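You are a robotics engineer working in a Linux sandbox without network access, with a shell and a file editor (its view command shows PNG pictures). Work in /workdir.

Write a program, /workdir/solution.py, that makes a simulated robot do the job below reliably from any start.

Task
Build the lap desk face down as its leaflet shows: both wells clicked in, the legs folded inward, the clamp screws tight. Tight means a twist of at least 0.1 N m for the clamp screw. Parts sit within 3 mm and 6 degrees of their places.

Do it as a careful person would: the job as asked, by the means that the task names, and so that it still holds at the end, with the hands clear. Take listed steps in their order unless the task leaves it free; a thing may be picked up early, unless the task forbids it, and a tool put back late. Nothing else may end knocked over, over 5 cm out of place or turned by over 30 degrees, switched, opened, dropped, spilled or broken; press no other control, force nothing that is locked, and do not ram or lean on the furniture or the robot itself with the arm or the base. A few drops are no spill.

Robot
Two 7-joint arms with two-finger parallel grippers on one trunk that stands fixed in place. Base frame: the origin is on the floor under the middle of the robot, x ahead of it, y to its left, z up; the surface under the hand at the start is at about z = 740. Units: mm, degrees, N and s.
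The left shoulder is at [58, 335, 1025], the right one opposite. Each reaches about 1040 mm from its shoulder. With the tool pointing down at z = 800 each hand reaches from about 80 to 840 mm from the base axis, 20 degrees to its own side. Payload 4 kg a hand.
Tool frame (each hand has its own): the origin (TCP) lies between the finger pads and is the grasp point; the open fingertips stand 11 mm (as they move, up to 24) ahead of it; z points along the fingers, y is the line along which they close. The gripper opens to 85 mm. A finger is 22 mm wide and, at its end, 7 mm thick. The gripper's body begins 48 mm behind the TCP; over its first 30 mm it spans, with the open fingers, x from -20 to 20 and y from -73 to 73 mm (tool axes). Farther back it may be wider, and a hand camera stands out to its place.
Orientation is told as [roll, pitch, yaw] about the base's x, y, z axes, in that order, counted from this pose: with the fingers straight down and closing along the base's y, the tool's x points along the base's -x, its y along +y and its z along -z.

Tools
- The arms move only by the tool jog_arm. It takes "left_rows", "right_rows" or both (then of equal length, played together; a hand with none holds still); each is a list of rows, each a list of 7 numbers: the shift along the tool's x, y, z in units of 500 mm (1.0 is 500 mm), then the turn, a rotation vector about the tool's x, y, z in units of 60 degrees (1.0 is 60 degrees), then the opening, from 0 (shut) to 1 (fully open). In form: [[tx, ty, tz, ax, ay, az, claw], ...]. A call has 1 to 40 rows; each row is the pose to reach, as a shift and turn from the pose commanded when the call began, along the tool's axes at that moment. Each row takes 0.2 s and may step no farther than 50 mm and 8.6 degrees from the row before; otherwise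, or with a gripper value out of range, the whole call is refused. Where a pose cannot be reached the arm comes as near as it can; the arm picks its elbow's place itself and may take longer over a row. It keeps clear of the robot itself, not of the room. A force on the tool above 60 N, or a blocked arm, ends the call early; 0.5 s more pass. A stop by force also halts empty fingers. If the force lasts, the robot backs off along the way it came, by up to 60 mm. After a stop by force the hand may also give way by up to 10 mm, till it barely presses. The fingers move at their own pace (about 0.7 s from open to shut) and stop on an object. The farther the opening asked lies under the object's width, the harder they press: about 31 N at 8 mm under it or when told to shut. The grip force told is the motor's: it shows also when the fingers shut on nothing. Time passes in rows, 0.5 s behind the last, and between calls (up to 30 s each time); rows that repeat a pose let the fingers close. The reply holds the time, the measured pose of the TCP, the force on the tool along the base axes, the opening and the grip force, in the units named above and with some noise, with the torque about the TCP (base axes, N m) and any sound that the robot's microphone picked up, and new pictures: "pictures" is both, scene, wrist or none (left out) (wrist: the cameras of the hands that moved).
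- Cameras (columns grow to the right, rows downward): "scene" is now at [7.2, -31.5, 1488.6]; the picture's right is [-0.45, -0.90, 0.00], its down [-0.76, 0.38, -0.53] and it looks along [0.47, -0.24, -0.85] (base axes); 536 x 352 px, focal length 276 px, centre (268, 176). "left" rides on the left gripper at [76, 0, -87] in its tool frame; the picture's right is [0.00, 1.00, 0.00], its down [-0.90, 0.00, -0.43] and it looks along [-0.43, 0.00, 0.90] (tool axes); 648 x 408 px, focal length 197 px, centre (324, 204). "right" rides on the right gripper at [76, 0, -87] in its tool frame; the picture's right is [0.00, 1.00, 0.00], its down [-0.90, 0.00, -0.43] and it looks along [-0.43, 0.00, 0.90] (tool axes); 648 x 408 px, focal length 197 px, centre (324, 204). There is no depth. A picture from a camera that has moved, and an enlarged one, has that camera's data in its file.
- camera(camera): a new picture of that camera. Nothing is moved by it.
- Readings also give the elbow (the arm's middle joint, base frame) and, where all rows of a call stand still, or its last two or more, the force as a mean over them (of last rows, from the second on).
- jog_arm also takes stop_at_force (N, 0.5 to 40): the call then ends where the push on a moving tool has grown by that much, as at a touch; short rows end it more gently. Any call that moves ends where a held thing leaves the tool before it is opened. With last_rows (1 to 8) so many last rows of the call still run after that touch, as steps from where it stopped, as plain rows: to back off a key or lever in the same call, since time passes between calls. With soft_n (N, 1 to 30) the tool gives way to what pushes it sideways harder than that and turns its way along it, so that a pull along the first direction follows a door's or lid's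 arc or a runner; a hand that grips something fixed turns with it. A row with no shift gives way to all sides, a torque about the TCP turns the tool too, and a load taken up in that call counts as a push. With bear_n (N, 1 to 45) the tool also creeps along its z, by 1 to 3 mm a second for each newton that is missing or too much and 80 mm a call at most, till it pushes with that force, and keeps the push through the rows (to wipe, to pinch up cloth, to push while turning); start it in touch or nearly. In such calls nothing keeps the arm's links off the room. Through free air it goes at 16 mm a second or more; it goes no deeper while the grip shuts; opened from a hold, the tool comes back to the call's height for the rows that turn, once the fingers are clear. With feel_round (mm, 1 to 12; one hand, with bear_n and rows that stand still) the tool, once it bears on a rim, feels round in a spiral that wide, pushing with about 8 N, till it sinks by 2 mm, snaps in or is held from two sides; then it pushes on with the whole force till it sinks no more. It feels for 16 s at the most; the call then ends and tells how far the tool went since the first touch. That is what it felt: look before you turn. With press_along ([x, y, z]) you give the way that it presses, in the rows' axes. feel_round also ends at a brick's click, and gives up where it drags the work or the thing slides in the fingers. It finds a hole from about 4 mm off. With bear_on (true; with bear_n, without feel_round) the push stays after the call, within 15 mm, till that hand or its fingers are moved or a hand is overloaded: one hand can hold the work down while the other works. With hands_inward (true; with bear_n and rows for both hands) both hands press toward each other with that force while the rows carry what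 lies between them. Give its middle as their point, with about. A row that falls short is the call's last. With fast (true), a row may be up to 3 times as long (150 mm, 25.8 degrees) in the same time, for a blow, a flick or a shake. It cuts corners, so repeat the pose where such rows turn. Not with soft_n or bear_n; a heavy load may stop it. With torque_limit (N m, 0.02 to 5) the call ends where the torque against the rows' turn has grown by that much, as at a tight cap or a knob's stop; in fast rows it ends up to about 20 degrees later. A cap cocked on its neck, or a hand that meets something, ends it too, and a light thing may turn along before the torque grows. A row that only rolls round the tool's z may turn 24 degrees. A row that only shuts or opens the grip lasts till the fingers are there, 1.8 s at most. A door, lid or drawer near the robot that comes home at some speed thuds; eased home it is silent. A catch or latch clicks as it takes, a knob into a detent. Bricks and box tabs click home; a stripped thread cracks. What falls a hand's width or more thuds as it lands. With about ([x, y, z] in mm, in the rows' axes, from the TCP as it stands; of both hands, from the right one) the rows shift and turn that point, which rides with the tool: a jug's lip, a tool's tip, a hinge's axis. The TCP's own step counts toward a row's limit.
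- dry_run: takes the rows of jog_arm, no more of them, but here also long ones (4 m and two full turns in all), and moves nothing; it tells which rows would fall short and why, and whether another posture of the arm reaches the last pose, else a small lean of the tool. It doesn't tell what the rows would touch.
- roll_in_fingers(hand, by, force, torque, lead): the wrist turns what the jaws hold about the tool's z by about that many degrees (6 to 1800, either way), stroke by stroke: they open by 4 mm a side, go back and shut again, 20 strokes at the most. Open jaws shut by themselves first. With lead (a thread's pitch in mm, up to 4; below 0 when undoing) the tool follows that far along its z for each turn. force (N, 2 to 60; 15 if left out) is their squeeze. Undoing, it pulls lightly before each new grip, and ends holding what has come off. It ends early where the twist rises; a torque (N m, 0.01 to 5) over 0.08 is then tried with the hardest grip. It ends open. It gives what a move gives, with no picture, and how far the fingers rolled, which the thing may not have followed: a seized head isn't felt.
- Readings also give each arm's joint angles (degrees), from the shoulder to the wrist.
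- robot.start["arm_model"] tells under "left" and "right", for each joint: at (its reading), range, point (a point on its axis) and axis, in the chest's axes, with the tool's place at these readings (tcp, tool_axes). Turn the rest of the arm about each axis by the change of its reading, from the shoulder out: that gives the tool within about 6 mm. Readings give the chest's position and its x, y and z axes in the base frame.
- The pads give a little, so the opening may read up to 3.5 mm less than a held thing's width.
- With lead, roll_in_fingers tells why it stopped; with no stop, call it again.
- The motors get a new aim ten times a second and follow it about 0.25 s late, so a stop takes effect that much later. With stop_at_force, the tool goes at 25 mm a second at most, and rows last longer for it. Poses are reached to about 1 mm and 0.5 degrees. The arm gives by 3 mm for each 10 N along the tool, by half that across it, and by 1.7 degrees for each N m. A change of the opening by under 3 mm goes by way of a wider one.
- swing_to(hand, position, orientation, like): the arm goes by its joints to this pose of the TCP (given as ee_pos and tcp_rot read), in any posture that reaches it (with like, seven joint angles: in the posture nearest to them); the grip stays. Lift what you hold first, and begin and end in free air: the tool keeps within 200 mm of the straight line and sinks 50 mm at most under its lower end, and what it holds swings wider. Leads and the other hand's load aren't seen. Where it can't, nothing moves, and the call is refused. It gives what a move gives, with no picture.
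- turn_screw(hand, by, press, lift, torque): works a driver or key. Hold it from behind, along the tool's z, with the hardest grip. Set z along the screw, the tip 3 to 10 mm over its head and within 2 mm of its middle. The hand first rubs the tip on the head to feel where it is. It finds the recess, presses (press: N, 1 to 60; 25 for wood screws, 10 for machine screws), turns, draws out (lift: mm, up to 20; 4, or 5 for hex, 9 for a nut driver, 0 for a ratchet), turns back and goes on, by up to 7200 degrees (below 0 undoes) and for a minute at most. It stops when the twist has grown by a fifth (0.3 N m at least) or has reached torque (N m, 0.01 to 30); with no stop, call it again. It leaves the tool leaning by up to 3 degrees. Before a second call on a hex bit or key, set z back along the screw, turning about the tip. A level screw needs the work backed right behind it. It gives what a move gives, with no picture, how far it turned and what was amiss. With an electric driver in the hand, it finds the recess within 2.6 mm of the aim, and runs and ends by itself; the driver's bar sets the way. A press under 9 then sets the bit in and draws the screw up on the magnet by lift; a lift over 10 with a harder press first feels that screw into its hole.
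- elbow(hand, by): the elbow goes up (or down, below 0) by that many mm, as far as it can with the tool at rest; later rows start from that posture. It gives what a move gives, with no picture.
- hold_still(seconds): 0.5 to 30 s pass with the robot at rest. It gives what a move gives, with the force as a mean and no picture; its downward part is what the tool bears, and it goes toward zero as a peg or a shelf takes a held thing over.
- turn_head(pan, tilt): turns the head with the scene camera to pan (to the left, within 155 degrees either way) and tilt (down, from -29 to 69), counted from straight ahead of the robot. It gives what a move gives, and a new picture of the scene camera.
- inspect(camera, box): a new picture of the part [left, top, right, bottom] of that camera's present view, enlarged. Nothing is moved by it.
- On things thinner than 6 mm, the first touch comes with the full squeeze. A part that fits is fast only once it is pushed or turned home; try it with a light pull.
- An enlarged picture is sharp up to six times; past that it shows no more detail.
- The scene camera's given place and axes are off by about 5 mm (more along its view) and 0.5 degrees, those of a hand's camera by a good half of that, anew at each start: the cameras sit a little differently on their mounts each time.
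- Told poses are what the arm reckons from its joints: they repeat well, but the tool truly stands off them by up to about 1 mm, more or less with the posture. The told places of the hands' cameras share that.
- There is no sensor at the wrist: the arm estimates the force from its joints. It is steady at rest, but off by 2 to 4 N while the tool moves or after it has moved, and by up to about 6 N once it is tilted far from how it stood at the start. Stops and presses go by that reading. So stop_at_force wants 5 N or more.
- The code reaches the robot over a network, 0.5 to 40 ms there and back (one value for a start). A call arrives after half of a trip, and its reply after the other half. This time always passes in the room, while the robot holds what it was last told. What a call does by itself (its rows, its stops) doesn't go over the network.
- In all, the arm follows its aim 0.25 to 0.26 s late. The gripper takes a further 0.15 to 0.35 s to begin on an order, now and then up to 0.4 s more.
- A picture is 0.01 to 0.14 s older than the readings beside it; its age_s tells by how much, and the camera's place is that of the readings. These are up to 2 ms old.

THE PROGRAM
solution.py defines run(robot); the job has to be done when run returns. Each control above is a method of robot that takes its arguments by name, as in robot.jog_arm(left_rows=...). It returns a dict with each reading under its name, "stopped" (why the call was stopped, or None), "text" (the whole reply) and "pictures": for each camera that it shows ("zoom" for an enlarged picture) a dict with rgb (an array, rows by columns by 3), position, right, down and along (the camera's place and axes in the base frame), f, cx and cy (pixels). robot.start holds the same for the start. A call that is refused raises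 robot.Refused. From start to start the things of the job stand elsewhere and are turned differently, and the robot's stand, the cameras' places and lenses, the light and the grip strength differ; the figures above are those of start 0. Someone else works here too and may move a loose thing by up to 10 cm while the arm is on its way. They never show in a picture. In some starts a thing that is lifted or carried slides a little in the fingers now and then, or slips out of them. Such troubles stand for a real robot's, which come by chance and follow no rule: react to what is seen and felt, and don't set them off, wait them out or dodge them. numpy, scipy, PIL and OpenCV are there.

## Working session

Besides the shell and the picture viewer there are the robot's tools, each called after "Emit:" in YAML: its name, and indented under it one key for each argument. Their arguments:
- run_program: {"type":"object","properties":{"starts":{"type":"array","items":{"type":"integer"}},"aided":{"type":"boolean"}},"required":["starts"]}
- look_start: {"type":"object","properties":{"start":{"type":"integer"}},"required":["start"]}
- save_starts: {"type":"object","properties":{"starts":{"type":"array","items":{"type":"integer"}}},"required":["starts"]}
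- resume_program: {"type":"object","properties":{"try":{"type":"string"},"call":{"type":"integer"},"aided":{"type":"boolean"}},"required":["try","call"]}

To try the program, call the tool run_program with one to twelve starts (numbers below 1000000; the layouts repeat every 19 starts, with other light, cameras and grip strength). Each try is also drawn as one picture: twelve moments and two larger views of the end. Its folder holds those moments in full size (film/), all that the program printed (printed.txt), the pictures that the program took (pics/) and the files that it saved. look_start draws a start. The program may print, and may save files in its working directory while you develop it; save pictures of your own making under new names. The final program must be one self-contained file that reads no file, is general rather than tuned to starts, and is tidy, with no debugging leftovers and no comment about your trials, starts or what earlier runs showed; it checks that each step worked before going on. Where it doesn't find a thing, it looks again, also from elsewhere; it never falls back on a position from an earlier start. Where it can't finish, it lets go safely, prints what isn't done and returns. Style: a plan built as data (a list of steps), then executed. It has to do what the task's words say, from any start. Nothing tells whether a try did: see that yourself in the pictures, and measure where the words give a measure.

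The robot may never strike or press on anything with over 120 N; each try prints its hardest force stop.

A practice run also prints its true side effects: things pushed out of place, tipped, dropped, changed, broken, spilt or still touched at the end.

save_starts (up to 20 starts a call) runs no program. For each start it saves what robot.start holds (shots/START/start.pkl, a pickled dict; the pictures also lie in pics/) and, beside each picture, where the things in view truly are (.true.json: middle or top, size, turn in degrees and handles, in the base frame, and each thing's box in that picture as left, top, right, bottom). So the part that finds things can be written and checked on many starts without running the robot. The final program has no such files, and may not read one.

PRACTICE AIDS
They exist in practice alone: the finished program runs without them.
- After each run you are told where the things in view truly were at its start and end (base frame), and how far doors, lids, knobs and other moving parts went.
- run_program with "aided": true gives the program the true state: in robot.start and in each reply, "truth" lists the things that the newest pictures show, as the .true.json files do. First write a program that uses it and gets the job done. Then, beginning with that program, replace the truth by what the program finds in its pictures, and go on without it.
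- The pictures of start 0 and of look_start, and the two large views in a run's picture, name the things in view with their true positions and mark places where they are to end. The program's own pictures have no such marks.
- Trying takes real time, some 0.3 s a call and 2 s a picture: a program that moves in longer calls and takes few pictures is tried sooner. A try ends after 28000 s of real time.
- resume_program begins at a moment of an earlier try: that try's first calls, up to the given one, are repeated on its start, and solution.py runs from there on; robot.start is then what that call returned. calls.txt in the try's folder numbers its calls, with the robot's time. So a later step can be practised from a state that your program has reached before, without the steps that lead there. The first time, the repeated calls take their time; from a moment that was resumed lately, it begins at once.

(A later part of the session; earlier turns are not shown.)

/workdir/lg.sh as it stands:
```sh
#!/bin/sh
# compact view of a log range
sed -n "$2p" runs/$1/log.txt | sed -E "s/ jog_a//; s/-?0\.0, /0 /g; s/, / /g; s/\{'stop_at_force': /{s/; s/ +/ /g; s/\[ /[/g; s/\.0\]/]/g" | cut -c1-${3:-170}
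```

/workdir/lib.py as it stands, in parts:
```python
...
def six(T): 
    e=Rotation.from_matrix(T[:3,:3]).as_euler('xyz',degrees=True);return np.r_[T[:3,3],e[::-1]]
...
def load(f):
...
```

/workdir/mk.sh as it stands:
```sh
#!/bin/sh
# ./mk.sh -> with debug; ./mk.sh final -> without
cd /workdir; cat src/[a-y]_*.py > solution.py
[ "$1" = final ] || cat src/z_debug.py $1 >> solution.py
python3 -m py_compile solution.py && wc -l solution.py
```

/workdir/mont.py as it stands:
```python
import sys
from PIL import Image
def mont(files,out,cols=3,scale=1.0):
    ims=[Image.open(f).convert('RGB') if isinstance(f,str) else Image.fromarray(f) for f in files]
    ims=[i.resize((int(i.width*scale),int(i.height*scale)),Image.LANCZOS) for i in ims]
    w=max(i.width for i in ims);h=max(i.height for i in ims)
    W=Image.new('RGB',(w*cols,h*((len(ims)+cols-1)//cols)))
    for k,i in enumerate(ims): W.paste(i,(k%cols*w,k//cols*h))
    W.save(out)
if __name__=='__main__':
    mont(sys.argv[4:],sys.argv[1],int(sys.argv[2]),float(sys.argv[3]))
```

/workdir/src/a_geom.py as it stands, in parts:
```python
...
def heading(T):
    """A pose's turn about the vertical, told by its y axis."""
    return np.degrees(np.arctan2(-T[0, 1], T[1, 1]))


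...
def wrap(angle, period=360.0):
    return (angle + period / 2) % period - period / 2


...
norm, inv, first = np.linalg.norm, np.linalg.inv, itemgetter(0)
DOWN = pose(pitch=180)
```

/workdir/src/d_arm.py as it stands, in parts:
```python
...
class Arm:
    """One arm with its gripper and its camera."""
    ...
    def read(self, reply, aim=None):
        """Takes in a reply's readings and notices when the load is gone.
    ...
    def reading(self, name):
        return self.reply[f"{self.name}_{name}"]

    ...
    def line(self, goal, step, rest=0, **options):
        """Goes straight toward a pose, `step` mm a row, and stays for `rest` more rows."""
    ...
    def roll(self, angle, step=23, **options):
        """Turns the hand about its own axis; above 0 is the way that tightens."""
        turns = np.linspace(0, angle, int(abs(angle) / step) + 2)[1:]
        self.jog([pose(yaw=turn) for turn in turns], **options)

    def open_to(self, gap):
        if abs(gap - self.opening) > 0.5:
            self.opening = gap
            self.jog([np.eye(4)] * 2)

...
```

```bash
cd /workdir && cat > st.py <<'E'
import re,sys,glob,numpy as np
np.set_printoptions(precision=1,suppress=True,linewidth=220)
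def nums(s): return np.array([float(x) for x in re.findall(r'-?\d+\.?\d*',s)])
for d in sorted(glob.glob(f'runs/{sys.argv[1]}_*')):
    L=open(d+'/log.txt').read().split('\n'); out=[];arm='';step='';b=None;b0=None;dr=[];ld=[]
    for l in L:
        m=re.search(r'== (fit|tighten) (.*)',l)
        if m or 'leave' in l:
            if b is not None and b0 is not None: dr.append(f"{step}:{np.hypot(*(b-b0)[:2]):.0f}")
            b0=b
            if m: step=(m[1][0]+m[2][0]+m[2][-1])
        if '== pick' in l: arm=l.split()[-1][0]
        m=re.search(r'see_board board s\S+ mid\[(.*?)\] ypr\[(.*?)\]',l)
        if m: b=nums(m[1])
        m=re.search(r' load \[(.*)\]',l)
        if m: v=nums(m[1]); ld.append(f"{step[1:]}{arm}:{v[0]:.1f},{v[1]:.1f}")
    print(d[5:],'drift',' '.join(x for x in dr if not x.endswith(':0') and not x.endswith(':1')))
    print('    load',' '.join(ld[:14]))
E
python3 st.py 026
```

```text
026_start0 drift fc3:2 ts1:9 ts2:6 ts3:5
    load plr:0.3,0.5 clr:-0.0,-0.0 l1r:-0.1,60.2 l2r:0.4,60.0 c1r:-0.3,-0.1 c2r:-0.2,0.0 c3l:2.1,0.6 c4l:-1.4,-0.7 s1l:1.5,1.8 s2l:1.5,1.8 s3r:2.9,0.5 s4r:-0.2,0.2
026_start1 drift fc3:2 fs1:2 ts1:5 ts2:4 fs3:2 ts3:3
    load plr:1.0,0.2 clr:0.1,-0.8 l1r:1.4,60.1 l2r:0.5,59.6 c1r:-0.3,0.3 c2r:-1.1,-0.8 c3r:0.0,-0.3 c4r:-0.1,0.5 s1r:-0.8,0.4 s2r:-2.1,0.3 s3r:-0.3,0.2 s4r:1.4,0.2
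026_start15 drift fc3:3 fc4:2 ts1:3 ts2:11 fs3:2
    load plr:-0.4,-0.0 clr:-1.0,-0.1 l1r:0.1,59.9 l2r:15.8,82.0 c1r:-1.8,0.1 c2l:-3.0,-0.1 c3r:-0.4,-0.4 c4l:-2.4,-0.0 s1l:-1.8,-1.7 s2l:-3.5,-0.4 s3r:0.4,0.3 s4r:-3.4,-0.2
026_start2 drift fc3:2 ts1:2 ts2:4 ts3:2 ts4:3
    load plr:-0.1,0.0 clr:-1.4,-0.2 l1r:0.0,60.0 l2r:-0.9,-59.9 c1r:0.2,0.2 c2r:1.5,0.1 c3r:1.5,0.6 c4r:-0.3,-0.1 s1r:0.3,0.0 s2r:0.2,0.2 s3r:0.3,0.5 s4r:0.3,0.1
026_start3 drift 
    load plr:-0.4,-0.2 clr:-0.3,-0.3 clr:-1.2,-0.5 clr:-0.5,0.3 clr:-0.1,0.3 clr:-0.1,0.5 clr:0.5,0.3 clr:-0.2,0.2 clr:-0.8,0.3 clr:-0.9,-0.5 clr:-1.3,-0.3 clr:-0.5,0.1 clr:-0.6,0.2 clr:0.2,0.3
026_start5 drift ts2:5
    load plr:0.8,0.2 clr:0.3,0.6 l1r:-0.2,60.7 l2r:0.4,59.6 c1r:-0.7,-0.3 c2r:-0.3,-0.4 c3r:1.1,0.3 c4r:1.5,-0.2 s1r:1.1,0.6 s2r:0.5,0.3 s3r:0.7,0.2 s4r:0.4,0.0
026_start6 drift fc2:2 ts1:12 ts2:2 ts4:6
    load plr:0.1,0.5 clr:-0.1,0.2 l1r:-0.5,62.2 l1r:-0.4,59.9 l2r:0.7,-59.3 c1r:-0.6,0.4 c2l:-0.8,1.4 c3l:2.1,1.9 c4l:-2.3,0.9 s1l:-0.1,2.2 s2r:0.2,0.4 s3r:0.8,0.7 s4r:-0.1,0.5
026_start7 drift fc2:2 fc3:2 fc4:2 ts1:4 fs2:2 ts2:6 fs3:2
    load plr:0.3,-0.3 clr:-0.1,-0.4 l1r:1.0,60.3 l2r:0.4,59.8 c1r:-0.7,-0.1 c2l:-1.6,-2.3 c3l:1.9,0.5 c4r:0.3,0.3 s1r:0.6,-0.2 s2l:1.4,-1.6 s3r:1.3,-0.1
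026_start8 drift fl2:2 ts3:5
    load plr:0.5,0.1 clr:-0.0,-0.2 l1r:-0.0,60.0 l2r:-0.0,60.1 c1r:-0.4,0.1 c2r:-0.5,-0.1 c3r:-0.1,-0.0 c4r:-0.6,0.4 s1r:0.7,0.3 s2r:-0.2,-0.2 s3l:1.8,-1.2 s4r:0.2,0.2
026_start9 drift ts1:6 fs2:2 ts2:11 ts3:5 ts4:2
    load plr:-0.5,0.2 clr:0.2,0.5 l1r:0.7,59.8 l2r:1.3,60.5 c1r:0.2,0.5 c2l:-2.3,0.3 c3r:-1.0,-0.0 c4r:0.4,-0.2 s1l:-1.7,-0.4 s2l:-0.0,0.3 s3l:-1.1,-0.8 s4l:-0.4,-0.7
```

```bash
cd /workdir && cat > t5.py <<'E'
from lib import *
for f in sorted(glob.glob('runs/026_start0/see*.pkl'))[:60]:
    d=pickle.load(open(f,'rb'))
    if d['fn'] in('see_load','see_loose') and d['span']!=2:
        M=inv(d['tool'])@d['views'][0]['camera']
        print(f[-10:-4],d['fn'],d['kind'],six(d['tool']@DOWN)[:4],six(M), six(inv(d['tool'])@d['T'])[:3])
E
python3 t5.py
```

```text
see004 see_loose pen well [ 534.  -245.2  821.  -165.2] [ 74.2   -1.85 -85.52  89.92  -0.09 -25.58] [ 0.25  1.38 81.55]
see006 see_load pen well [ 330.7 -186.5  823.5  102. ] [ 74.75  -1.55 -85.56  89.95   0.03 -25.68] [ 0.25  0.49 35.04]
see010 see_loose crayon well [ 536.  -167.1  822.7 -175. ] [ 74.36  -1.64 -85.62  89.93  -0.1  -25.55] [-0.27  1.25 82.76]
see012 see_load crayon well [338.9 -31.3 825.3  -3.4] [ 74.55  -2.23 -85.95  89.89   0.06 -25.47] [-0.16 -0.04 36.95]
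see016 see_loose leg [ 359.9 -374.3  812.2  155.3] [ 74.53  -1.62 -85.46  89.87  -0.15 -25.64] [ 1.81 64.8  72.52]
see018 see_load leg [344.3  31.  824.2 176.4] [ 74.17  -1.67 -85.82  89.87  -0.16 -25.53] [-0.07 60.22 26.76]
see022 see_loose leg [ 624.  -350.1  811.8  166.8] [ 74.25  -1.83 -85.52  89.95  -0.1  -25.56] [ 3.27 65.08 72.2 ]
see024 see_load leg [ 326.8 -249.1  824.    -3.4] [ 74.56  -2.12 -85.38  89.92   0.05 -25.43] [ 0.42 60.07 26.71]
see028 see_loose clamp [ 387.7  152.7  811.8 -112. ] [ 74.43  -1.98 -85.82  89.96  -0.15 -25.47] [ 0.29  1.2  72.44]
see030 see_load clamp [291.3  33.8 833.1  -3.3] [ 74.5   -2.34 -85.81  89.93   0.05 -25.44] [ 0.12 -0.39 25.84]
see034 see_loose clamp [ 505.4  104.1  812.  -166.3] [ 74.44  -1.85 -85.52  89.88  -0.07 -25.59] [ 0.32  1.71 72.58]
see036 see_load clamp [396.3  27.5 833.5  -3.6] [ 74.82  -2.51 -85.51  89.86   0.1  -25.51] [-0.24  0.02 27.51]
see043 see_loose clamp [ 610.9  144.5  811.7 -144.2] [ 74.14  -0.38 -84.09  89.85  -0.09 -25.55] [-0.41 -0.53 72.41]
see045 see_load clamp [ 273.7 -244.2  833.2   -3.6] [ 76.2    1.56 -84.36  89.81   0.12 -25.48] [ 2.34  0.67 26.17]
see049 see_loose clamp [522.  -92.9 811.9  82.6] [ 74.44   2.64 -84.33  89.86   0.08 -25.66] [-0.09  0.95 72.26]
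see051 see_load clamp [ 377.7 -250.7  834.   176.8] [ 73.39   0.44 -84.36  89.89  -0.08 -25.66] [ 0.08 -1.1  24.98]
see055 see_loose screw [462.9 117.3 824.7 150. ] [ 73.41   1.24 -84.16  89.84  -0.06 -25.66] [ 0.29 -0.95 84.57]
see057 see_load screw [292.   47.2 846.   56.5] [ 74.94   2.83 -84.32  89.92   0.07 -25.56] [ 1.27  1.87 39.48]
see077 see_loose screw [501.9   0.8 824.9 150.1] [ 73.2    1.16 -83.96  89.83  -0.03 -25.65] [ 0.08 -0.55 84.79]
see079 see_load screw [386.7  46.7 845.5  57.5] [ 74.9    2.84 -84.29  89.88   0.06 -25.64] [ 2.63  1.81 37.12]
see105 see_loose screw [ 631.9 -209.2  824.  -165.1] [ 74.3   -1.97 -85.4   89.87  -0.07 -25.56] [12.3   1.24 83.26]
```

```bash
cd /workdir && n=$(grep -n "== tighten screw 1" runs/026_start6/log.txt | cut -d: -f1); ./lg.sh 026_start6 "$n,$((n+135))" 150 | grep -v -E "x\[0 0 0 0 0 (0|-135|-45)[.0]* 19\]" | sed -E 's/ F\[/ [/; s/ ey.*//; s/\[0 0 0 0 0 /[/; s/TRUE/T/; s/ d\[.*\] T/ T/'
```

```text
 395.6 #211 == tighten screw 1
 402.5 #212 l swing p[341.6 59.2 819.9] r[0.2 0.1 176.1] [-0.7 -0.2 0.5] T0.21 g18.3/0.1 q3,7=0.3,-39.4
 403.6 #213 l 3x[0 18.6] p[341.7 59.1 820] r[0.2 0.1 176.1] [-1.5 -0.6 0.9] T0.18 g18.3/0.1 q3,7=0.3,-39.4
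 403.6 #214 SEE 064 see_board board s1.00 mid[383.77 -96.62 746. ] ypr[-93.65 0.02 0.01] T [385 -98 755] y-94 t0
 403.6 #215 SEE 065 see_screw screw head s0.73 mid[341.76 59.09 771.16] ypr[-93.65 0.02 0.01] T [343 58 771] y60 t0
 405.6 #216 l 6x[-0.1 0 21.0 0 0 0 18.6] {s7} p[341.3 59.1 798.3] r[0.2 0.1 176.1] [0.2 0.9 -0.2] T0.02 g18.3/0.1 q3,7=0.3,-39.4
 407.9 #217 l 11x[0 0 10 0 0 0 18.6] {s8} p[341.4 58.9 795.9] r[0.2 0.1 176.1] [-0.3 0.2 1] T-0.04 g18.8/0.3 q3,7=0.2,-39.3
 409.0 #218 l 3x[0.2 -0.2 -12.4 0.2 -0.1 -0.1 18.6] p[342.2 59.3 808.1] r[-0.3 0.1 176.1] [-0.4 1.7 0.3] T-0.04 g18.3/0.1 q3,7=0.7,-39.8
 409.8 #219 l swing p[341.1 59.3 808.1] r[0.1 0.1 176] [0 0.6 0.2] T-0.08 g18.3/0.1 q3,7=0.4,-39.4
 411.5 #220 l 6x[0 0 12.0 0 0 0 18.6] p[341.1 59.4 796] r[0.2 0.1 176.1] [0.7 0.3 0.3] T0.08 g18.3/0.0 q3,7=0.3,-39.4
 411.5 #221 SEE 066 see_board board s1.00 mid[383.75 -96.77 745.94] ypr[-93.64 0.01 0.01] T [385 -98 755] y-94 t0
 411.5 #222 SEE 067 see_screw screw head s0.74 mid[341.45 58.98 770.83] ypr[-93.64 0.01 0.01] T [343 58 771] y60 t0
 411.5 #222 proud 6.08 same 0.000 [0.44 0.34 14.72]
 413.1 #223 l 2x[0 0] p[341.1 58.6 796.5] r[0.3 0.2 176] [-0.5 -2.2 0.3] T0.0 g10.7/31.4 q3,7=0.2,-39.3
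 415.3 #224 l 6x[135.0 0] p[341.6 60.1 796.3] r[0.1 0.1 41.1] [-1.7 1.7 1] T0.07 g10.7/30.8 q3,7=-57.5,42.6
 420.2 #227 l 2x[0 0] p[341.3 59.1 796.4] r[0.2 -0.1 176] [-0.7 0.2 -0.6] T0.08 g10.4/31.0 q3,7=-0.2,-39.4
 422.4 #228 l 6x[135.0 0] p[342.0 59.9 796.3] r[0.1 -0.2 41] [-2.3 1.5 0.6] T-0.01 g10.4/30.8 q3,7=-57.7,42.2
 427.3 #231 l 2x[0 0] p[341.9 60.4 796.1] r[-0.3 -0.2 176.4] [-0.7 3.4 1] T-0.04 g10.7/31.0 q3,7=0.4,-39.7
 429.5 #232 l 6x[135.0 0] p[341.8 59.6 796.3] r[-0.1 0 40.8] [-2.1 2.5 -0.3] T0.02 g10.7/30.9 q3,7=-57.7,42.3
 434.4 #235 l 2x[0 0] p[341.6 59.0 796.4] r[0.1 -0.1 176.3] [-0.9 -1.0 -0.1] T0.06 g10.7/30.6 q3,7=0.3,-39.4
 436.6 #236 l 6x[135.0 0] p[341.8 60.3 796.3] r[0 -0.2 40.8] [-2.2 2.1 0.8] T-0.05 g10.7/30.9 q3,7=-57.7,42.3
 441.9 #239 l 2x[0 0] p[341.7 60.2 796.4] r[0 -0.2 176.3] [0.4 3.0 2] T0.0 g10.7/30.5 q3,7=0.3,-39.3
 444.2 #240 l 6x[135.0 0] p[341.8 59.8 796.2] r[0 -0.2 41.2] [-3.5 1.4 0.1] T0.09 g10.7/30.6 q3,7=-57.6,41.9
 447.8 #243 SEE 068 see_board board s0.99 mid[383.05 -95.23 746.01] ypr[-93.5 0.01 0.01] T [384 -96 755] y-94 t0
 447.8 #244 SEE 069 see_screw screw head s0.70 mid[342.05 60.63 771.03] ypr[-93.5 0.01 0.01] T [342 60 769] y108 t0
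 447.8 #244 proud 3.98 same 0.530 [-0.68 -1.4 17.15]
 448.8 #245 l 1x[-1.2 -1.6 0 0 0 0 19] p[340.6 60.8 796.1] r[-0.2 0.1 176.2] [0.8 -0.6 0.4] T0.02 g19.1/0.0 q3,7=0.7,-39.6
 450.2 #246 l 2x[0 0] p[340.7 59.8 796.2] r[-0.1 0.2 176.2] [0 -2.7 0] T0.04 g10.7/30.3 q3,7=0.6,-39.6
 452.4 #247 l 6x[135.0 0] p[340.4 61.5 796.1] r[0 -0.1 41.1] [0 1.1 -0.5] T-0.04 g10.7/30.7 q3,7=-57.5,41.9
 457.6 #250 l 2x[0 0] p[340.6 60.8 796.3] r[0.1 -0.2 176.3] [-0.1 0.3 1.2] T0.16 g10.7/30.8 q3,7=0.1,-39.5
 459.8 #251 l 6x[135.0 0] p[340.5 61.9 795.9] r[-0.1 -0.2 41.1] [-1.6 3.0 0.3] T0.1 g10.7/31.0 q3,7=-55.9,42.8
 464.9 #254 l 2x[0 0] p[340.6 62.0 796.2] r[0.1 -0.3 176.4] [-0.5 4.1 0.5] T0.06 g10.7/30.3 q3,7=1.4,-37.7
 467.1 #255 l 6x[135.0 0] p[341.0 61.5 795.8] r[0 -0.2 40.9] [-1.4 3.0 0.4] T-0.14 g10.7/30.9 q3,7=-53.2,45.2
 472.8 #258 l 2x[0 0] p[340.3 61.7 796] r[0.1 0 176.2] [-0.8 2.6 0.6] T-0.04 g10.7/30.6 q3,7=1.6,-37.8
 475.0 #259 l 6x[135.0 0] p[341.0 61.2 795.9] r[0 -0.1 40.7] [-1.6 2.7 0] T-0.04 g10.7/30.6 q3,7=-53.2,45.6
 479.9 #262 l 2x[0 0] p[340.8 61.4 796.2] r[-0.1 -0.3 176.3] [0.8 2.2 -0.1] T0.11 g10.7/31.0 q3,7=1.9,-37.8
 482.1 #263 l 6x[135.0 0] p[340.5 61.0 796.1] r[0 -0.1 41] [-0.1 0 0.5] T0.0 g10.7/31.0 q3,7=-53.1,45.1
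 485.7 #266 SEE 070 see_board board s0.99 mid[382.3 -93.87 745.84] ypr[-93.21 -0. 0.01] T [384 -95 755] y-93 t0
 485.7 #267 SEE 071 see_screw screw head s0.78 mid[340.68 61.96 768.73] ypr[-93.21 -0. 0.01] T [341 61 767] y153 t0
 485.7 #267 proud 1.63 same 0.574 [-1.61 -1.02 19.5 ]
 486.9 #268 l 2x[-1.6 -1.2 0 0 0 0 19] p[339.4 61.5 796.2] r[0.1 -0.2 176.2] [-0.4 0.6 -0.7] T0.06 g19.7/0.1 q3,7=1.9,-37.3
 488.2 #269 l 2x[0 0] p[339.5 61.4 796.4] r[0.2 -0.1 176.2] [-0.9 -1.9 -1] T0.01 g10.7/30.5 q3,7=1.9,-37.3
 490.4 #270 l 6x[135.0 0] p[339.1 62.6 796.1] r[-0.1 -0.2 41.1] [-1.9 0.6 0] T0.04 g10.7/30.6 q3,7=-53.2,44.5
 495.6 #273 l 2x[0 0] p[339.3 61.8 796.4] r[-0.2 0 176] [0.2 0.1 0.2] T-0.06 g10.7/30.1 q3,7=2.2,-37.7
 497.9 #274 l 6x[135.0 0] p[339.1 63.1 796.3] r[0.1 -0.3 40.7] [-1.7 2.4 -1.2] T-0.07 g10.4/30.5 q3,7=-53.2,45.1
 503.2 #277 l 2x[0 0] p[339.5 63.3 796.4] r[0 0 176.3] [-0.4 3.5 1.5] T0.04 g10.4/30.9 q3,7=1.8,-37.9
 505.4 #278 l 6x[135.0 0] p[339.0 62.3 796.3] r[0 -0.3 41] [-1.6 0.5 -0.1] T-0.05 g10.4/31.0 q3,7=-53.0,44.8
 509.0 #281 SEE 072 see_board board s1.00 mid[382.03 -91.83 745.95] ypr[-93.17 0. 0.01] T [383 -93 755] y-93 t0
 509.0 #282 SEE 073 see_screw screw head s0.71 mid[338.7 63.58 766.5 ] ypr[-93.17 0. 0.01] T [340 62 766] y110 t0
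 509.0 #282 proud 1.44 same 0.527 [-0.89 -2.07 19.56]
 509.9 #283 l 1x[-0.5 -1.5 0 0 0 0 19] p[338.3 64.1 795.9] r[0 0.1 176] [0.7 0.2 0.3] T0.03 g19.1/0.0 q3,7=1.8,-37.8
 511.3 #284 l 2x[0 0] p[338.4 63.0 796.3] r[0.2 0.2 176] [0 -2.8 0.9] T0.07 g10.4/30.3 q3,7=1.7,-37.8
 513.5 #285 l 6x[135.0 0] p[338.6 64.2 796.2] r[0.3 0 41] [-1.5 1.6 0.7] T0.05 g10.4/30.9 q3,7=-51.5,46.8
 517.1 #288 SEE 074 see_board board s0.99 mid[381. -90.19 745.81] ypr[-93.07 -0.01 0.01] T [382 -91 755] y-93 t0
 517.1 #289 SEE 075 see_screw screw head s0.74 mid[337.63 65.04 766.15] ypr[-93.07 -0.01 0.01] T [338 64 766] y-25 t0
 517.1 #289 proud 0.93 same 0.552 [-1.76 -1.43 20.14]
 518.0 #290 l 1x[-1.4 -1.4 0 0 0 0 19] p[337.1 65.2 795.9] r[0.1 -0.2 176] [0 -0.2 0.6] T0.03 g19.1/0.1 q3,7=3.0,-35.7
 519.4 #291 l 2x[0 0] p[337.3 64.1 796.4] r[0.3 -0.1 175.9] [0.1 -1.6 0.2] T0.05 g10.4/30.8 q3,7=2.9,-35.7
 521.6 #292 l 6x[135.0 0] p[336.8 65.4 796.2] r[0.2 -0.1 41] [-2.0 0.9 -0.3] T0.01 g10.4/31.0 q3,7=-48.6,48.5
 525.2 #295 SEE 076 see_board board s1.00 mid[379.95 -88.75 745.89] ypr[-92.84 0. 0.01] T [381 -90 755] y-93 t0
 525.2 #296 SEE 077 see_screw screw head s0.70 mid[335.91 66.34 765.75] ypr[-92.84 0. 0.01] T [337 65 766] y-160 t0
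 525.2 #296 proud 0.48 same 0.586 [-2.23 -1.37 20.79]
 526.4 #297 l 2x[-1.8 -1.2 0 0 0 0 19] p[335.2 67.0 796.5] r[0.1 -0.2 176.3] [-1.0 -0.4 -0.8] T0.06 g19.1/0.0 q3,7=2.9,-36.1
 528.1 #298 l 2x[0 0] p[335.4 65.6 796.7] r[0.2 -0.1 176.2] [-0.4 -2.7 0.1] T0.03 g10.4/30.9 q3,7=2.9,-36.1
 530.3 #299 l 6x[135.0 0] p[335.4 66.8 796.5] r[0.2 0 41.2] [-1.8 0.1 0.4] T-0.1 g10.4/30.7 q3,7=-47.1,49.5
 533.9 #302 SEE 078 see_board board s0.99 mid[378.99 -87.41 745.92] ypr[-92.54 0. 0.01] T [380 -89 755] y-93 t0
 533.9 #303 SEE 079 see_screw screw head s0.68 mid[333.85 67.28 765.32] ypr[-92.54 0. 0.01] T [335 66 765] y66 t0
 533.9 #303 proud 0.40 same 0.558 [-1.01 -0.92 20.44]
 535.1 #304 l 2x[-1.8 -0.8 0 0 0 0 19] p[333.2 67.4 796] r[0 0.1 176.2] [0.4 0.7 0] T-0.03 g19.1/0.1 q3,7=4.6,-35.0
 536.6 #305 l 2x[0 0] p[333.3 66.2 796.1] r[0.2 0.1 176.2] [-0.1 -2.6 0.4] T-0.03 g10.4/31.3 q3,7=4.4,-35.0
 538.8 #306 l 6x[135.0 0] p[333.7 67.7 796.9] r[0.1 -0.3 40.9] [-1.7 1.0 0.3] T0.02 g10.4/31.0 q3,7=-44.4,51.2
 542.4 #309 SEE 080 see_board board s0.99 mid[377.22 -87.1 745.92] ypr[-92.25 0. 0.01] T [379 -88 755] y-92 t0
 542.4 #310 SEE 081 see_screw screw head s0.71 mid[331.48 67.68 765.25] ypr[-92.25 0. 0.01] T [333 66 765] y50 t0
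 542.4 #310 proud 0.09 same 0.700 [-2.96 -0.23 21.54]
 543.6 #311 l 2x[-2.6 -0.2 0 0 0 0 19] p[331.0 67.7 796.1] r[0.3 0 176.2] [-0.2 0.2 -1.3] T0.04 g19.1/0.0 q3,7=4.4,-34.7
 545.3 #312 l 2x[0 0] p[330.8 67.2 796.2] r[0.1 0 176.1] [-2.0 -2.4 -0.6] T0.09 g10.7/30.4 q3,7=4.6,-35.0
 547.0 #313 l 6x[45.0 0] p[331.2 68.2 796.2] r[-0.2 0.1 131.5] [-0.9 0.2 1.5] T0.03 g10.4/30.1 q3,7=-7.5,-3.8
 549.5 #316 SEE 082 see_board board s0.99 mid[377.33 -86.43 746.01] ypr[-92.36 0.01 0.01] T [379 -87 755] y-92 t0
 549.5 #317 SEE 083 see_screw screw head s0.63 mid[331.47 68.24 765.04] ypr[-92.36 0.01 0.01] T [333 67 765] y50 t0
 549.5 #317 proud 0.34 same 0.944 [0.94 -0.92 20.48]
 549.5 #317 == fit screw 2
 549.5 #317 == choose screw 2
 549.5 #317 chose right [635.12 -101.65 740. -0.13 0. 0. ] [635.12 -101.65 778.68 -165.13 -0. 0. ] 24.6
 549.5 #317 == pick right 
 550.9 #318 l 2x[0 0 -14.2 0 0 0 19] p[331.1 68.1 810.1] r[0 0 176.3] [0 0.2 -0.4] T0.0 g19.1/0.1 q3,7=4.9,-35.4
 555.1 #319 l swing p[480.2 365.2 1180.1] r[0.1 -0.1 -89.9] [-0.8 0 -0.6] T-0.12 g19.1/0.0 q3,7=3.8,-84.3
 562.0 #321 r swing p[635.0 -101.7 824.2] r[0.1 -0.2 -165.1] [-0.6 -0.2 0.4] T0.08 g28.4/0.0 q3,7=1.3,-6.0
 563.2 #322 r 3x[0 28] p[634.9 -101.9 824.6] r[0.1 -0.2 -165.1] [-0.4 0.3 0.4] T0.07 g28.4/0.1 q3,7=1.3,-6.0
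 564.6 #323 r 2x[0 24.6] p[634.9 -101.9 824.6] r[0.1 -0.2 -165.1] [0.2 0.5 -0.1] T0.09 g27.3/1.5 q3,7=1.3,-6.0
 564.6 #324 SEE 084 see_loose screw s0.66 mid[635.25 -101.58 750.4 ] ypr[-0.13 0. 0. ] T [636 -102 751] y-124 t0
 565.5 #325 r 1x[0.1 0 9.9 0 0 0 24.6] p[635.9 -101.5 814.6] r[0.1 -0.2 -165.1] [1.0 -0.3 0.7] T0.22 g24.9/0.0 q3,7=1.2,-6.0
 568.0 #326 r 10x[0 0 36.0 0 0 0 24.6] {s7} p[635.1 -101.7 778.9] r[0.1 -0.2 -165.1] [2.2 0.7 0.7] T0.0 g24.9/0.0 q3,7=1.2,-6.0
 569.3 #327 r 2x[0 0] p[635.1 -101.7 779.1] r[0.1 -0.2 -165.1] [1.7 0.8 1] T-0.01 g10.7/31.2 q3,7=1.2,-6.0
 570.9 #328 r 5x[0 0 -46.0 0 0 0 0] p[635.3 -102.0 825] r[0.1 -0.1 -165] [0.2 0.7 -1.3] T-0.18 g10.7/31.2 q3,7=1.2,-6.0
 570.9 #328 == insert screw 2 
 577.5 #329 r swing p[436.2 64.3 846.7] r[-0.1 -0.1 102.8] [2.2 0.7 -1.6] T-0.08 g10.7/31.0 q3,7=2.1,-122.1
 578.6 #330 r 3x[0 0 0 -0.1 -0.2 0 0] p[436.2 64.1 846.3] r[-0.1 0 102.8] [1.6 0.7 -1.1] T-0.09 g10.7/30.7 q3,7=2.1,-122.1
 578.6 #331 SEE 085 see_load screw s0.91 mid[435.89 63.76 817.77] ypr[-92.26 0.07 0.13] T [436 63 818] y143 t0
 578.6 #331 SEE 086 see_load screw s0.90 mid[435.94 63.48 818.21] ypr[-92.29 0.19 0.08] T [436 63 818] y143 t0
```

```bash
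cd /workdir && cat > st2.py <<'E'
import re,sys,glob,numpy as np
np.set_printoptions(precision=1,suppress=True,linewidth=220)
def nums(s): return np.array([float(x) for x in re.findall(r'-?\d+\.?\d*',s)])
for d in sorted(glob.glob(f'runs/{sys.argv[1]}_*')):
    L=open(d+'/log.txt').read().split('\n'); tot=[];ys=None;cmd=0;g=0
    for i,l in enumerate(L):
        m=re.search(r'SEE (\d+) (see_load|see_loose|check_seat) (.*) s(\S+) mid\[(.*?)\] ypr\[(.*?)\] d\[(.*?)\] ?(.*)',l)
        if m:
            dd=nums(m[7]);a=nums(m[6]);t=nums(m[8])
            lim={'see_load':3,'see_loose':7,'check_seat':1.3}[m[2]]
            last=m[2]!='see_load' or ' load [' in L[i+1]
            if last and (np.linalg.norm(dd)>lim or abs(a[1:]).max()>3 or float(m[4])<.5 or (len(t)>4 and t[4]>2)): print(d[9:],m[1],m[2],m[3],m[4],nums(m[5]),a,dd,m[8])
        if '== tighten' in l: ys=None;tot.append([0,0]);cmd=0
        m=re.search(r'x\[0.0, 0.0, 0.0, -?0.0, -?0.0, (\S+), 0.0\].* g\S+/(\S+)',l)
        if m and tot: cmd+=float(m[1]);g=float(m[2])
        m=re.search(r'see_screw.*ypr\[(.*?)\].*TRUE \[.*\] y(\S+)',l)
        if m:
            y=float(m[2])-nums(m[1])[0]
            if ys is not None:
                k=(ys-y-cmd+300)%360-300; tot[-1][0]+=cmd+k; tot[-1][1]=g
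            ys=y;cmd=0
    print(d[5:],'turns',' '.join(f'{a:.0f}@{g:.0f}' for a,g in tot))
E
python3 st2.py 026 | grep -v start3
```

```text
start0 030 see_load clamp 0.77 [291.5  33.4 811.5] [-93.6  -0.4  -3.4] [ 0.1 -0.4  0.2] TRUE [292, 34, 812] y-93 t0
start0 051 see_load clamp 0.79 [ 377.5 -249.6  813.3] [-92.5   0.1   5.1] [0.  1.1 1.1] TRUE [378, -251, 813] y87 t0
start0 079 see_load screw 0.71 [383.7  45.4 818.7] [-92.4   0.7   0.7] [-3.1 -1.5  1.9] TRUE [386, 45, 817] y-24 t0
026_start0 turns 2173@31 2174@30 2173@31 2171@31
start1 024 see_load leg 0.68 [ 324.8 -142.   816.1] [ 88.5 -12.3   0.4] [-4.2 -1.6 12.6] TRUE [328, -141, 803] y88 t0
026_start1 turns 2168@25 2172@24 2170@25 2169@25
start15 012 see_load crayon well 0.96 [452.4 -52.3 796. ] [-89.8   0.    0.2] [ 0.7 -0.  -4. ] TRUE [452, -53, 797] y90 t0
start15 039 see_load clamp 0.81 [509.4   8.8 811.5] [-89.5  -0.6   1. ] [ 3.2  0.1 -1. ] TRUE [507, 9, 813] y91 t0
start15 083 see_load screw 0.75 [518.4  22.9 817.2] [-92.7   3.4   0.6] [ 2.9  1.6 -0.3] TRUE [516, 23, 817] y-1 t3
026_start15 turns 2178@41 2177@40 2179@40 2174@42
start2 036 see_load clamp 0.80 [330.5  69.  812.4] [-85.9   0.1  -5.5] [-0.8  0.1 -0.2] TRUE [332, 69, 811] y-86 t0
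start2 042 see_load clamp 0.79 [ 458.4 -202.4  811.2] [95.1  0.5 -6.3] [ 0.7 -0.5 -0.6] TRUE [458, -203, 810] y-86 t0
026_start2 turns 2171@26 2174@26 2170@26 2172@26
start5 036 see_load clamp 0.81 [303.7  95.3 812.7] [-90.3  -0.1  -3.5] [-0.5 -0.6  0.3] TRUE [304, 96, 813] y90 t0
026_start5 turns 2171@24 2170@24 2167@24 2170@24
start6 018 see_load leg 0.77 [389.7 -20.1 799. ] [-94.2   2.9  -0.5] [-0.4 -2.4 -4.2] TRUE [391, -18, 800] y-94 t2
start6 027 see_load leg 0.75 [ 379.2 -177.5  796.9] [85.7  5.3 -1.4] [ 0.1 -0.3 -5.9] TRUE [380, -178, 797] y86 t4
start6 048 see_load clamp 0.64 [ 321.1 -230.2  810.3] [-93.2  -0.1  -3.5] [-1.4  1.9 -2.1] TRUE [322, -232, 811] y87 t0
026_start6 turns 2171@30 2173@31 2173@31 2174@30
start7 039 see_load clamp 0.85 [400.1 109.8 810.2] [-91.5  -0.2   0.6] [ 2.1 -2.2 -1.5] TRUE [400, 112, 813] y-91 t0
start7 051 see_load clamp 0.80 [ 393.7 -168.4  813. ] [89.3  0.1 -4.5] [1.4 0.1 1. ] TRUE [393, -168, 813] y-91 t0
start7 055 see_loose screw 0.00 [456.6 240.  750.3] [-0.1  0.   0. ] [-8.8  5.5  0. ] TRUE [493, 32, 751] y-52 t0
start7 080 see_loose screw 0.12 [432.1 300.2 750.3] [-0.2  0.   0. ] [5.4 8.5 0. ] TRUE [432, 303, 744] y-143 t80
start7 083 see_load screw 0.82 [396.3 121.2 816.9] [-91.3  -2.    3.3] [ 0.2 -1.6 -0.4] TRUE [397, 123, 818] y-143 t4
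start7 129 see_loose screw 0.20 [694.  317.8 750.3] [0.3 0.  0. ] [ 2.   2.6 -0. ] TRUE [432, 303, 744] y-143 t80
start7 130 see_loose screw 0.10 [428.9 306.3 750.3] [0. 0. 0.] [10.7  5.8  0. ] TRUE [432, 303, 744] y-143 t80
start7 131 see_loose screw 0.13 [588.5 291.4 750.3] [-0.1  0.   0. ] [ 6.2 -6.2 -0. ] TRUE [432, 303, 744] y-143 t80
start7 132 see_loose screw 0.23 [635.9 -87.9 750.3] [-0.2  0.   0. ] [ 9.2 -3.9 -0. ] TRUE [393, 117, 765] y-161 t0
026_start7 turns 2179@40 2179@40 2178@40
start8 042 see_load clamp 0.77 [ 289.5 -210.3  813.6] [-93.8  -0.1   6.1] [1.3 0.1 1.6] TRUE [288, -210, 813] y-94 t0
start8 101 see_load screw 0.77 [ 282.9 -223.5  817.6] [-93.6  -2.6   0.8] [-1.6 -1.   0.8] TRUE [284, -223, 818] y-155 t3
026_start8 turns 2177@41 2180@41 2178@41 2178@41
start9 018 see_load leg 0.65 [392.2 -17.  816.2] [-90.7 -10.4   1.4] [ 4.   1.3 13.3] TRUE [389, -18, 803] y-90 t0
start9 024 see_load leg 0.51 [ 380.6 -177.8  813. ] [90.8 -9.5  1.1] [-5.4  1.2  9.9] TRUE [386, -179, 803] y89 t0
start9 030 see_load clamp 0.78 [336.1  42.4 813.5] [-90.7   0.   -4.9] [-0.9  0.6  0.8] TRUE [337, 42, 813] y89 t0
start9 057 see_load screw 0.72 [337.3  54.7 818. ] [-90.5   1.1   1.2] [1.  0.1 0.9] TRUE [337, 55, 817] y-4 t4
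026_start9 turns 2170@25 2169@25 2172@26 2170@26
```

```bash
cd /workdir && ls runs | grep -E "^02[0-2]"; ls runs/022_start0; head -c 5000 runs/022_start0/printed.txt; ls dev; tail -40 runs/022_start0/solution.py 2>/dev/null
```

```text
020_start0
021_start0
022_start0
calls.txt
film
film.png
pics
printed.txt
solution.py
455.5 r jog p[393.4, 40.4, 950.0] r[-0.8, -0.7, -133.5] F[0.1, -0.5, 8.7] T[-0.07, 0.3, 0.07] g31.2/27.7 
0.1 (None, -92.8, 0.06, 950.0, False) [(-94.0, [331.0, -109.0]), (100.0, [394.0, 40.0])] -> ('stopped in row', -128.2, 0.02, 950.0, False) [(-94.0, [331.0, -109.0]), (74.0, [394.0, 40.0])]
0.15 (None, -77.0, -0.05, 949.9, False) [(-94.0, [331.0, -109.0]), (116.0, [394.0, 40.0])] -> ('stopped in row', -118.7, 0.0, 950.0, False) [(-94.0, [331.0, -109.0]), (76.0, [394.0, 40.0])]
0.2 (None, -61.7, 0.0, 950.1, False) [(-94.0, [331.0, -109.0]), (131.0, [394.0, 40.0])] -> ('stopped in row', -138.1, 0.09, 950.0, False) [(-94.0, [331.0, -109.0]), (64.0, [394.0, 40.0])]
0.3 (None, -71.0, -0.1, 949.9, False) [(-94.0, [331.0, -109.0]), (120.0, [394.0, 40.0])] -> ('stopped in row', -150.8, 0.04, 950.0, False) [(-94.0, [331.0, -109.0]), (51.0, [394.0, 40.0])]
0.4 (None, -71.3, -0.08, 950.1, False) [(-94.0, [331.0, -109.0]), (118.0, [394.0, 40.0])] -> ('stopped in row', -157.7, 0.02, 950.1, False) [(-94.0, [331.0, -109.0]), (42.0, [394.0, 40.0])]
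0.1 (None, -88.8, 0.07, 950.2, False) [(-94.0, [331.0, -109.0]), (96.0, [394.0, 40.0])] -> ('stopped in row', -128.7, 0.06, 950.3, False) [(-94.0, [331.0, -109.0]), (66.0, [394.0, 40.0])]
0.15 (None, -77.5, 0.02, 950.6, False) [(-94.0, [331.0, -109.0]), (108.0, [394.0, 40.0])] -> ('stopped in row', -132.1, 0.12, 950.0, False) [(-94.0, [331.0, -109.0]), (62.0, [394.0, 40.0])]
0.2 (None, -74.8, -0.05, 950.2, False) [(-94.0, [331.0, -109.0]), (110.0, [394.0, 40.0])] -> ('stopped in row', -135.8, 0.05, 950.1, False) [(-94.0, [331.0, -109.0]), (60.0, [394.0, 40.0])]
0.3 (None, -68.8, -0.04, 950.1, False) [(-94.0, [331.0, -109.0]), (116.0, [394.0, 40.0])] -> ('stopped in row', -136.9, 0.13, 950.1, False) [(-94.0, [331.0, -109.0]), (58.0, [394.0, 40.0])]
0.4 (None, -57.0, 0.12, 950.1, False) [(-94.0, [331.0, -109.0]), (127.0, [394.0, 40.0])] -> ('stopped in row', -152.2, 0.15, 949.9, False) [(-94.0, [331.0, -109.0]), (43.0, [394.0, 40.0])]
0.6 (None, -53.5, -0.05, 949.8, False) [(-94.0, [331.0, -109.0]), (131.0, [394.0, 40.0])] -> (None, -152.6, 0.37, 949.8, False) [(-94.0, [331.0, -109.0]), (43.0, [394.0, 40.0])]
0.1 (None, -70.6, 0.04, 949.9, False) [(-94.0, [331.0, -109.0]), (114.0, [394.0, 40.0])] -> ('stopped in row', -89.0, -0.1, 949.8, False) [(-94.0, [331.0, -109.0]), (96.0, [394.0, 40.0])]
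0.15 (None, -38.1, -0.02, 950.1, False) [(-94.0, [331.0, -109.0]), (147.0, [394.0, 40.0])] -> ('stopped in row', -103.9, -0.05, 949.5, False) [(-94.0, [331.0, -109.0]), (81.0, [394.0, 40.0])]
0.2 (None, -46.5, -0.04, 949.8, False) [(-94.0, [331.0, -109.0]), (138.0, [394.0, 40.0])] -> ('stopped in row', -135.9, 0.04, 949.5, False) [(-94.0, [331.0, -109.0]), (56.0, [394.0, 40.0])]
0.3 (None, -68.7, 0.09, 949.2, False) [(-94.0, [331.0, -109.0]), (117.0, [394.0, 40.0])] -> ('stopped in row', -142.3, 0.06, 949.1, False) [(-94.0, [331.0, -109.0]), (51.0, [394.0, 40.0])]
0.8 (None, -38.5, 0.13, 948.9, False) [(-94.0, [331.0, -109.0]), (147.0, [394.0, 40.0])] -> (None, -137.7, 0.25, 948.6, False) [(-94.0, [331.0, -109.0]), (55.0, [394.0, 40.0])]
e.py
fit.py
m0.py
m1.py
par.pkl
    W={'r':robot.start,'q':q}
    return Arm(robot,'left',W),Arm(robot,'right',W)
def frame(x,z):
    z=np.array(z,float);z/=np.linalg.norm(z);x=np.array(x,float);x-=z*(x@z);x/=np.linalg.norm(x)
    return np.c_[x,np.cross(z,x),z]
def ik2(s,p,R):
    sh=s.fk(np.zeros(7))[2][1];w=p-309.5*R[:,2]-sh;d=np.linalg.norm(w)
    if d>734: return None
    q1=np.arctan2(w[1],w[0]);q4=np.arccos((d*d-420.8**2-314.4**2)/2/420.8/314.4)
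    q2=np.arccos(w[2]/d)-np.arctan2(314.4*np.sin(q4),420.8+314.4*np.cos(q4))
    a,b,c=Rot.from_matrix(Rot.from_euler('ZY',[q1,q2+q4]).as_matrix().T@R@np.diag([-1,-1,1])).as_euler('ZYZ')
    A=s.fk(np.zeros(7))[3];q=np.degrees([q1,q2,0,q4,a,b,c])*np.sign(A.sum(1))
    return q
def swing2(s,p,R):
    p=np.array(p,float);q=ik2(s,p,R);print('  like',q.round())
    return s.took(s.robot.swing_to(hand=s.name,position=p.tolist(),orientation=Rot.from_matrix(R@DOWN).as_euler('xyz',degrees=True).tolist(),like=q.tolist()),'swing')
def line(s,p,R=None,gap=None,step=35,**k):
    p=np.array(p,float)
    if gap is not None: s.claw=gap/85
    p0,R0=s.pos,s.R
    v=Rot.from_matrix(R0.T@R).as_rotvec(degrees=True) if R is not None else np.zeros(3)
    n=int(max(np.ceil(np.linalg.norm(p-p0)/step),np.ceil(np.linalg.norm(v)/7.5),1))
    return s.jog([np.r_[R0.T@(p-p0)/500*i/n,v/60*i/n,s.claw] for i in list(range(1,n+1))+[n,n]],'line',**k)
Arm.swing2=swing2;Arm.line=line
import warnings;warnings.simplefilter('ignore')
def run(robot):
    L,R=setup(robot,False)
    def ang():
        c=robot.inspect(camera='right',box=[270,140,378,208])
        T=[t for t in c['truth'] if 'clamp screw' in t['name'] and t['centre'][2]>752 or 'board' in t['name']]
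        return [(t['yaw'],t['centre'][:2]) for t in T]
    def turn(a,step,**k):
        n=int(np.ceil(abs(a)/step));M=R.R;ax=M.T@[0,0,-1];tip=M.T@(np.array([394,39.8,774])-R.pos)
        r=robot.jog_arm(right_rows=[[0,0,0,*map(float,ax*a*i/n/60),0] for i in range(1,n+1)],about=tip.tolist(),bear_n=10,**k);R.W['r']=r
        return r['stopped'] and r['stopped'][:14],r['right_tcp_rot'][2],r['right_torque'][2],r['right_ee_pos'][2],'crack' in r['text']
    R.jog([[0]*7]*5,bear_n=10)
    for lim in (.1,.15,.2,.3,.4,.1,.15,.2,.3,.4,.6,.1,.15,.2,.3,.8):
        b=turn(-(35+lim*60),6);a0=ang()
        print(lim,b,a0,'->',turn(100,2.5,torque_limit=lim),ang())
        turn(-lim*70,6)
```

```bash
cd /workdir && grep -E "proud|see_screw|== tighten" runs/026_start5/log.txt | head -22 | sed -E 's/SEE.*TRUE/T/' | cut -c1-100; sed -n '1,5p' runs/026_start5/calls.txt | cut -c1-150; grep -E "cal \[" runs/026_start5/log.txt
```

```text
 355.2 #189 == tighten screw 1
 368.5 #193 T [408, 109, 771] y73 t0
 376.4 #200 T [408, 109, 771] y73 t0
 376.4 #200 proud 6.08 same 0.000 [-0.4   0.28 15.6 ]
 412.4 #222 T [407, 109, 769] y119 t0
 412.4 #222 proud 4.17 same 0.325 [ 0.49  0.04 16.88]
 448.1 #244 T [407, 109, 767] y163 t0
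 448.1 #244 proud 2.63 same 0.347 [ 0.98  0.64 18.67]
 484.9 #266 T [408, 108, 766] y-156 t0
 484.9 #266 proud 0.62 same 0.373 [ 0.66 -0.84 20.53]
 492.3 #272 T [407, 109, 765] y71 t0
 492.3 #272 proud 0.58 same 0.392 [ 0.7   0.41 20.58]
 499.6 #278 T [407, 108, 765] y63 t0
 499.6 #278 proud 0.42 same 0.765 [ 1.11  0.06 21.07]
 506.8 #284 T [407, 108, 765] y62 t0
 506.8 #284 proud 0.80 same 0.946 [ 1.44 -1.14 20.39]
 538.9 #303 == tighten screw 2
 552.7 #307 T [303, 108, 771] y-120 t0
 560.3 #314 T [303, 108, 771] y-120 t0
 560.3 #314 proud 6.07 same 0.000 [-0.1  -0.39 14.75]
 596.4 #336 T [302, 108, 769] y-69 t0
 596.4 #336 proud 3.96 same 0.365 [ 1.59 -0.73 18.13]
1 0.1 s camera
2 0.1 s camera
3 3.2 s swing_to
4 4.4 s jog_arm
5 5.5 s jog_arm
  42.5 #23    cal [ 0.08  2.   -3.86  0.09  0.17  0.26] [355.77 -43.99 740.   -89.96   0.01  -0.03]
```

```bash
cd /workdir && cat > dev/x1.py <<'E'

def run(robot):
    arm = Arm(robot, 'right'); arm.opening = 19
    def ang():
        c = robot.inspect(camera='right', box=[200, 100, 470, 270])
        S = min((t for t in c['truth'] if t['name'] == 'clamp screw'), key=lambda t: norm(t['centre'] - arm.T[:3, 3]))
        B = [t for t in c['truth'] if t['name'] == 'desk board'][0]
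        return round(wrap(S['yaw'] - B['yaw'] - 180) + 180), S['centre'], S['yaw']
    H = arm.T.copy()
    def stroke(gap, a, step=8, **k):
        arm.open_to(gap); f = arm.reading('finger_force'); g = arm.gap
        arm.roll(a, step, **k); s = arm.stopped[:25]; f2 = arm.reading('finger_force'); z = arm.T[2, 3]
        arm.open_to(19); arm.roll(wrap(heading(arm.T) - heading(H)))
        r = ang(); H[:2, 3] = np.array(r[1][:2]) + off
        arm.line(H, 3)
        print(f"gap {gap} turn {a} step {step} {k}: F {f}/{f2} g{g} z{z:.1f} -> {r[0]} {s}")
    r = ang(); print(r, H[:3, 3]); off = H[:2, 3] - r[1][:2]
    stroke(0, 90, 20)
    for gap in (10.3, 10, 10, 9.5, 9.5, 9, 8, 7, 6, 5, 4, 0, 0): stroke(gap, 30)
    stroke(0, 120, 23.9); stroke(0, 120, 5); stroke(0, -50)
    for gap in (10, 9.5, 9.5, 8, 6, 0): stroke(gap, 30)
    for tq in (0.1, 0.15, 0.3):
        stroke(0, -60)
        r = robot.roll_in_fingers(hand='right', by=200, torque=tq, lead=1); arm.read(r)
        print(tq, [l[:200] for l in r['text'].split('\n') if not l.startswith(('left', 'right_', 'chest', 'head', 'right j'))], arm.T[:3, 3], ang())
        arm.opening = 19; arm.roll(wrap(heading(arm.T) - heading(H))); arm.line(H, 3)
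E
./mk.sh dev/x1.py
```

```text
1304 solution.py
```

Emit:
resume_program:
  try: "026_start5"
  call: 266
  aided: true

```text
start 5: the program ran to its end; ended at 705 s after 170 calls; force stops 1, the hardest at 70 N; side effects: none; picture: runs/027_start5/film.png
truly, at the start (base frame, mm): desk board middle [356.0, -44.0, 755.0], turned -90.0 degrees; folding leg middle [323.0, -337.0, 745.0], turned -105.0 degrees; folding leg middle [605.0, -357.0, 745.0], turned -80.0 degrees; leg clamp middle [410.0, 186.0, 744.0], turned -119.0 degrees; leg clamp middle [517.0, -13.0, 744.0], turned -178.0 degrees; leg clamp middle [679.0, 167.0, 744.0], turned 172.0 degrees; leg clamp middle [498.0, 52.0, 744.0], turned -106.0 degrees; clamp screw middle [614.0, -143.0, 751.0], turned -45.0 degrees; clamp screw middle [494.0, -145.0, 751.0], turned -49.0 degrees; clamp screw middle [520.0, 143.0, 751.0], turned 162.0 degrees; clamp screw middle [593.0, -58.0, 751.0], turned -30.0 degrees; pen well middle [548.0, -192.0, 753.0], turned 96.0 degrees; crayon well middle [665.0, -196.0, 752.0], turned 12.0 degrees; bangle middle [525.0, 300.0, 747.0], turned 130.0 degrees; bangle middle [520.0, 395.0, 747.0], turned -150.0 degrees; bangle middle [620.0, 300.0, 747.0], turned -173.0 degrees
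truly, at the end (base frame, mm): desk board middle [325.0, -47.0, 755.0], turned -77.0 degrees; folding leg middle [311.0, 31.0, 757.0], turned -76.0 degrees; folding leg middle [345.0, -125.0, 757.0], turned 103.0 degrees; leg clamp middle [344.0, 101.0, 767.0], turned 103.0 degrees; leg clamp middle [408.0, -172.0, 767.0], turned 103.0 degrees; leg clamp middle [308.0, -195.0, 767.0], turned 103.0 degrees; leg clamp middle [242.0, 77.0, 767.0], turned 103.0 degrees; clamp screw middle [614.0, -143.0, 751.0], turned -45.0 degrees; clamp screw middle [494.0, -145.0, 751.0], turned -49.0 degrees; clamp screw middle [340.0, 113.0, 766.0], turned -137.0 degrees; clamp screw middle [593.0, -58.0, 751.0], turned -30.0 degrees; pen well middle [343.0, -123.0, 757.0], turned 20.0 degrees; crayon well middle [307.0, 29.0, 756.0], turned -76.0 degrees; screw holder middle [570.0, 50.0, 746.0], turned -90.0 degrees; bangle middle [525.0, 300.0, 747.0], turned 130.0 degrees; assembly screwdriver middle [673.0, -1.0, 755.0], turned -95.0 degrees
(294, [408.0, 108.0, 766.0], -156.0) [407.8 108.8 796.4]
gap 0 turn 90 step 20 {}: F 23.5/24.2 g10.3 z796.3 -> 204 
gap 10.3 turn 30 step 8 {}: F 0.2/0.6 g10.3 z796.4 -> 201 
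gap 10 turn 30 step 8 {}: F 1.6/2.7 g10.3 z796.4 -> 183 
gap 10 turn 30 step 8 {}: F 0.5/0.6 g10.3 z796.4 -> 182 
gap 9.5 turn 30 step 8 {}: F 2.7/2.7 g10.3 z796.3 -> 180 
gap 9.5 turn 30 step 8 {}: F 0.2/2.2 g10.3 z796.2 -> 178 
gap 9 turn 30 step 8 {}: F 4.8/3.5 g10.3 z796.0 -> 175 
gap 8 turn 30 step 8 {}: F 13.1/12.0 g10.3 z796.4 -> 162 
gap 7 turn 30 step 8 {}: F 12.7/13.8 g10.3 z796.6 -> 161 
gap 6 turn 30 step 8 {}: F 14.7/13.9 g10.3 z796.3 -> 161 
gap 5 turn 30 step 8 {}: F 14.2/14.5 g10.3 z796.6 -> 160 
gap 4 turn 30 step 8 {}: F 14.9/14.6 g10.3 z796.7 -> 160 
gap 0 turn 30 step 8 {}: F 23.5/23.7 g10.3 z796.3 -> 155 
gap 0 turn 30 step 8 {}: F 23.7/23.3 g10.3 z796.3 -> 154 
gap 0 turn 120 step 23.9 {}: F 23.5/23.8 g10.3 z796.2 -> 152 
gap 0 turn 120 step 5 {}: F 23.4/24.0 g10.3 z796.3 -> 151 
gap 0 turn -50 step 8 {}: F 23.8/23.7 g10.3 z796.6 -> 198 
gap 10 turn 30 step 8 {}: F 0.1/0.3 g10.8 z796.3 -> 196 
gap 9.5 turn 30 step 8 {}: F 1.9/1.7 g10.3 z796.4 -> 184 
gap 9.5 turn 30 step 8 {}: F 3.2/3.2 g10.3 z796.4 -> 180 
gap 8 turn 30 step 8 {}: F 13.3/12.7 g10.3 z796.3 -> 162 
gap 6 turn 30 step 8 {}: F 14.4/14.6 g10.3 z796.3 -> 161 
gap 0 turn 30 step 8 {}: F 24.1/23.9 g10.3 z796.5 -> 155 
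gap 0 turn -60 step 8 {}: F 24.2/23.5 g10.3 z796.9 -> 213 
0.1 ['t: 657.5', 'fingers rolled: 200.0', 'strokes: 3'] [408.2 110.  796.4] (155, [407.0, 109.0, 765.0], 65.0)
gap 0 turn -60 step 8 {}: F 24.0/23.9 g10.3 z796.4 -> 215 
0.15 ['t: 678.0', 'fingers rolled: 200.0', 'strokes: 2'] [407.7 109.  796.1] (153, [407.0, 110.0, 765.0], 63.0)
gap 0 turn -60 step 8 {}: F 23.4/23.7 g10.8 z796.6 -> 213 
0.3 ['t: 698.4', 'stops so far: 1, the hardest at 70 N', 'stopped: the force on the tool passed its limit at 70 N (the readings are from after the stop); the commanded pose is now the measured one', 'fingers rolled: 0.0', 'strokes: 0'] [357.2 107.1 797.2] (215, [365.0, 108.0, 765.0], 132.0)
```

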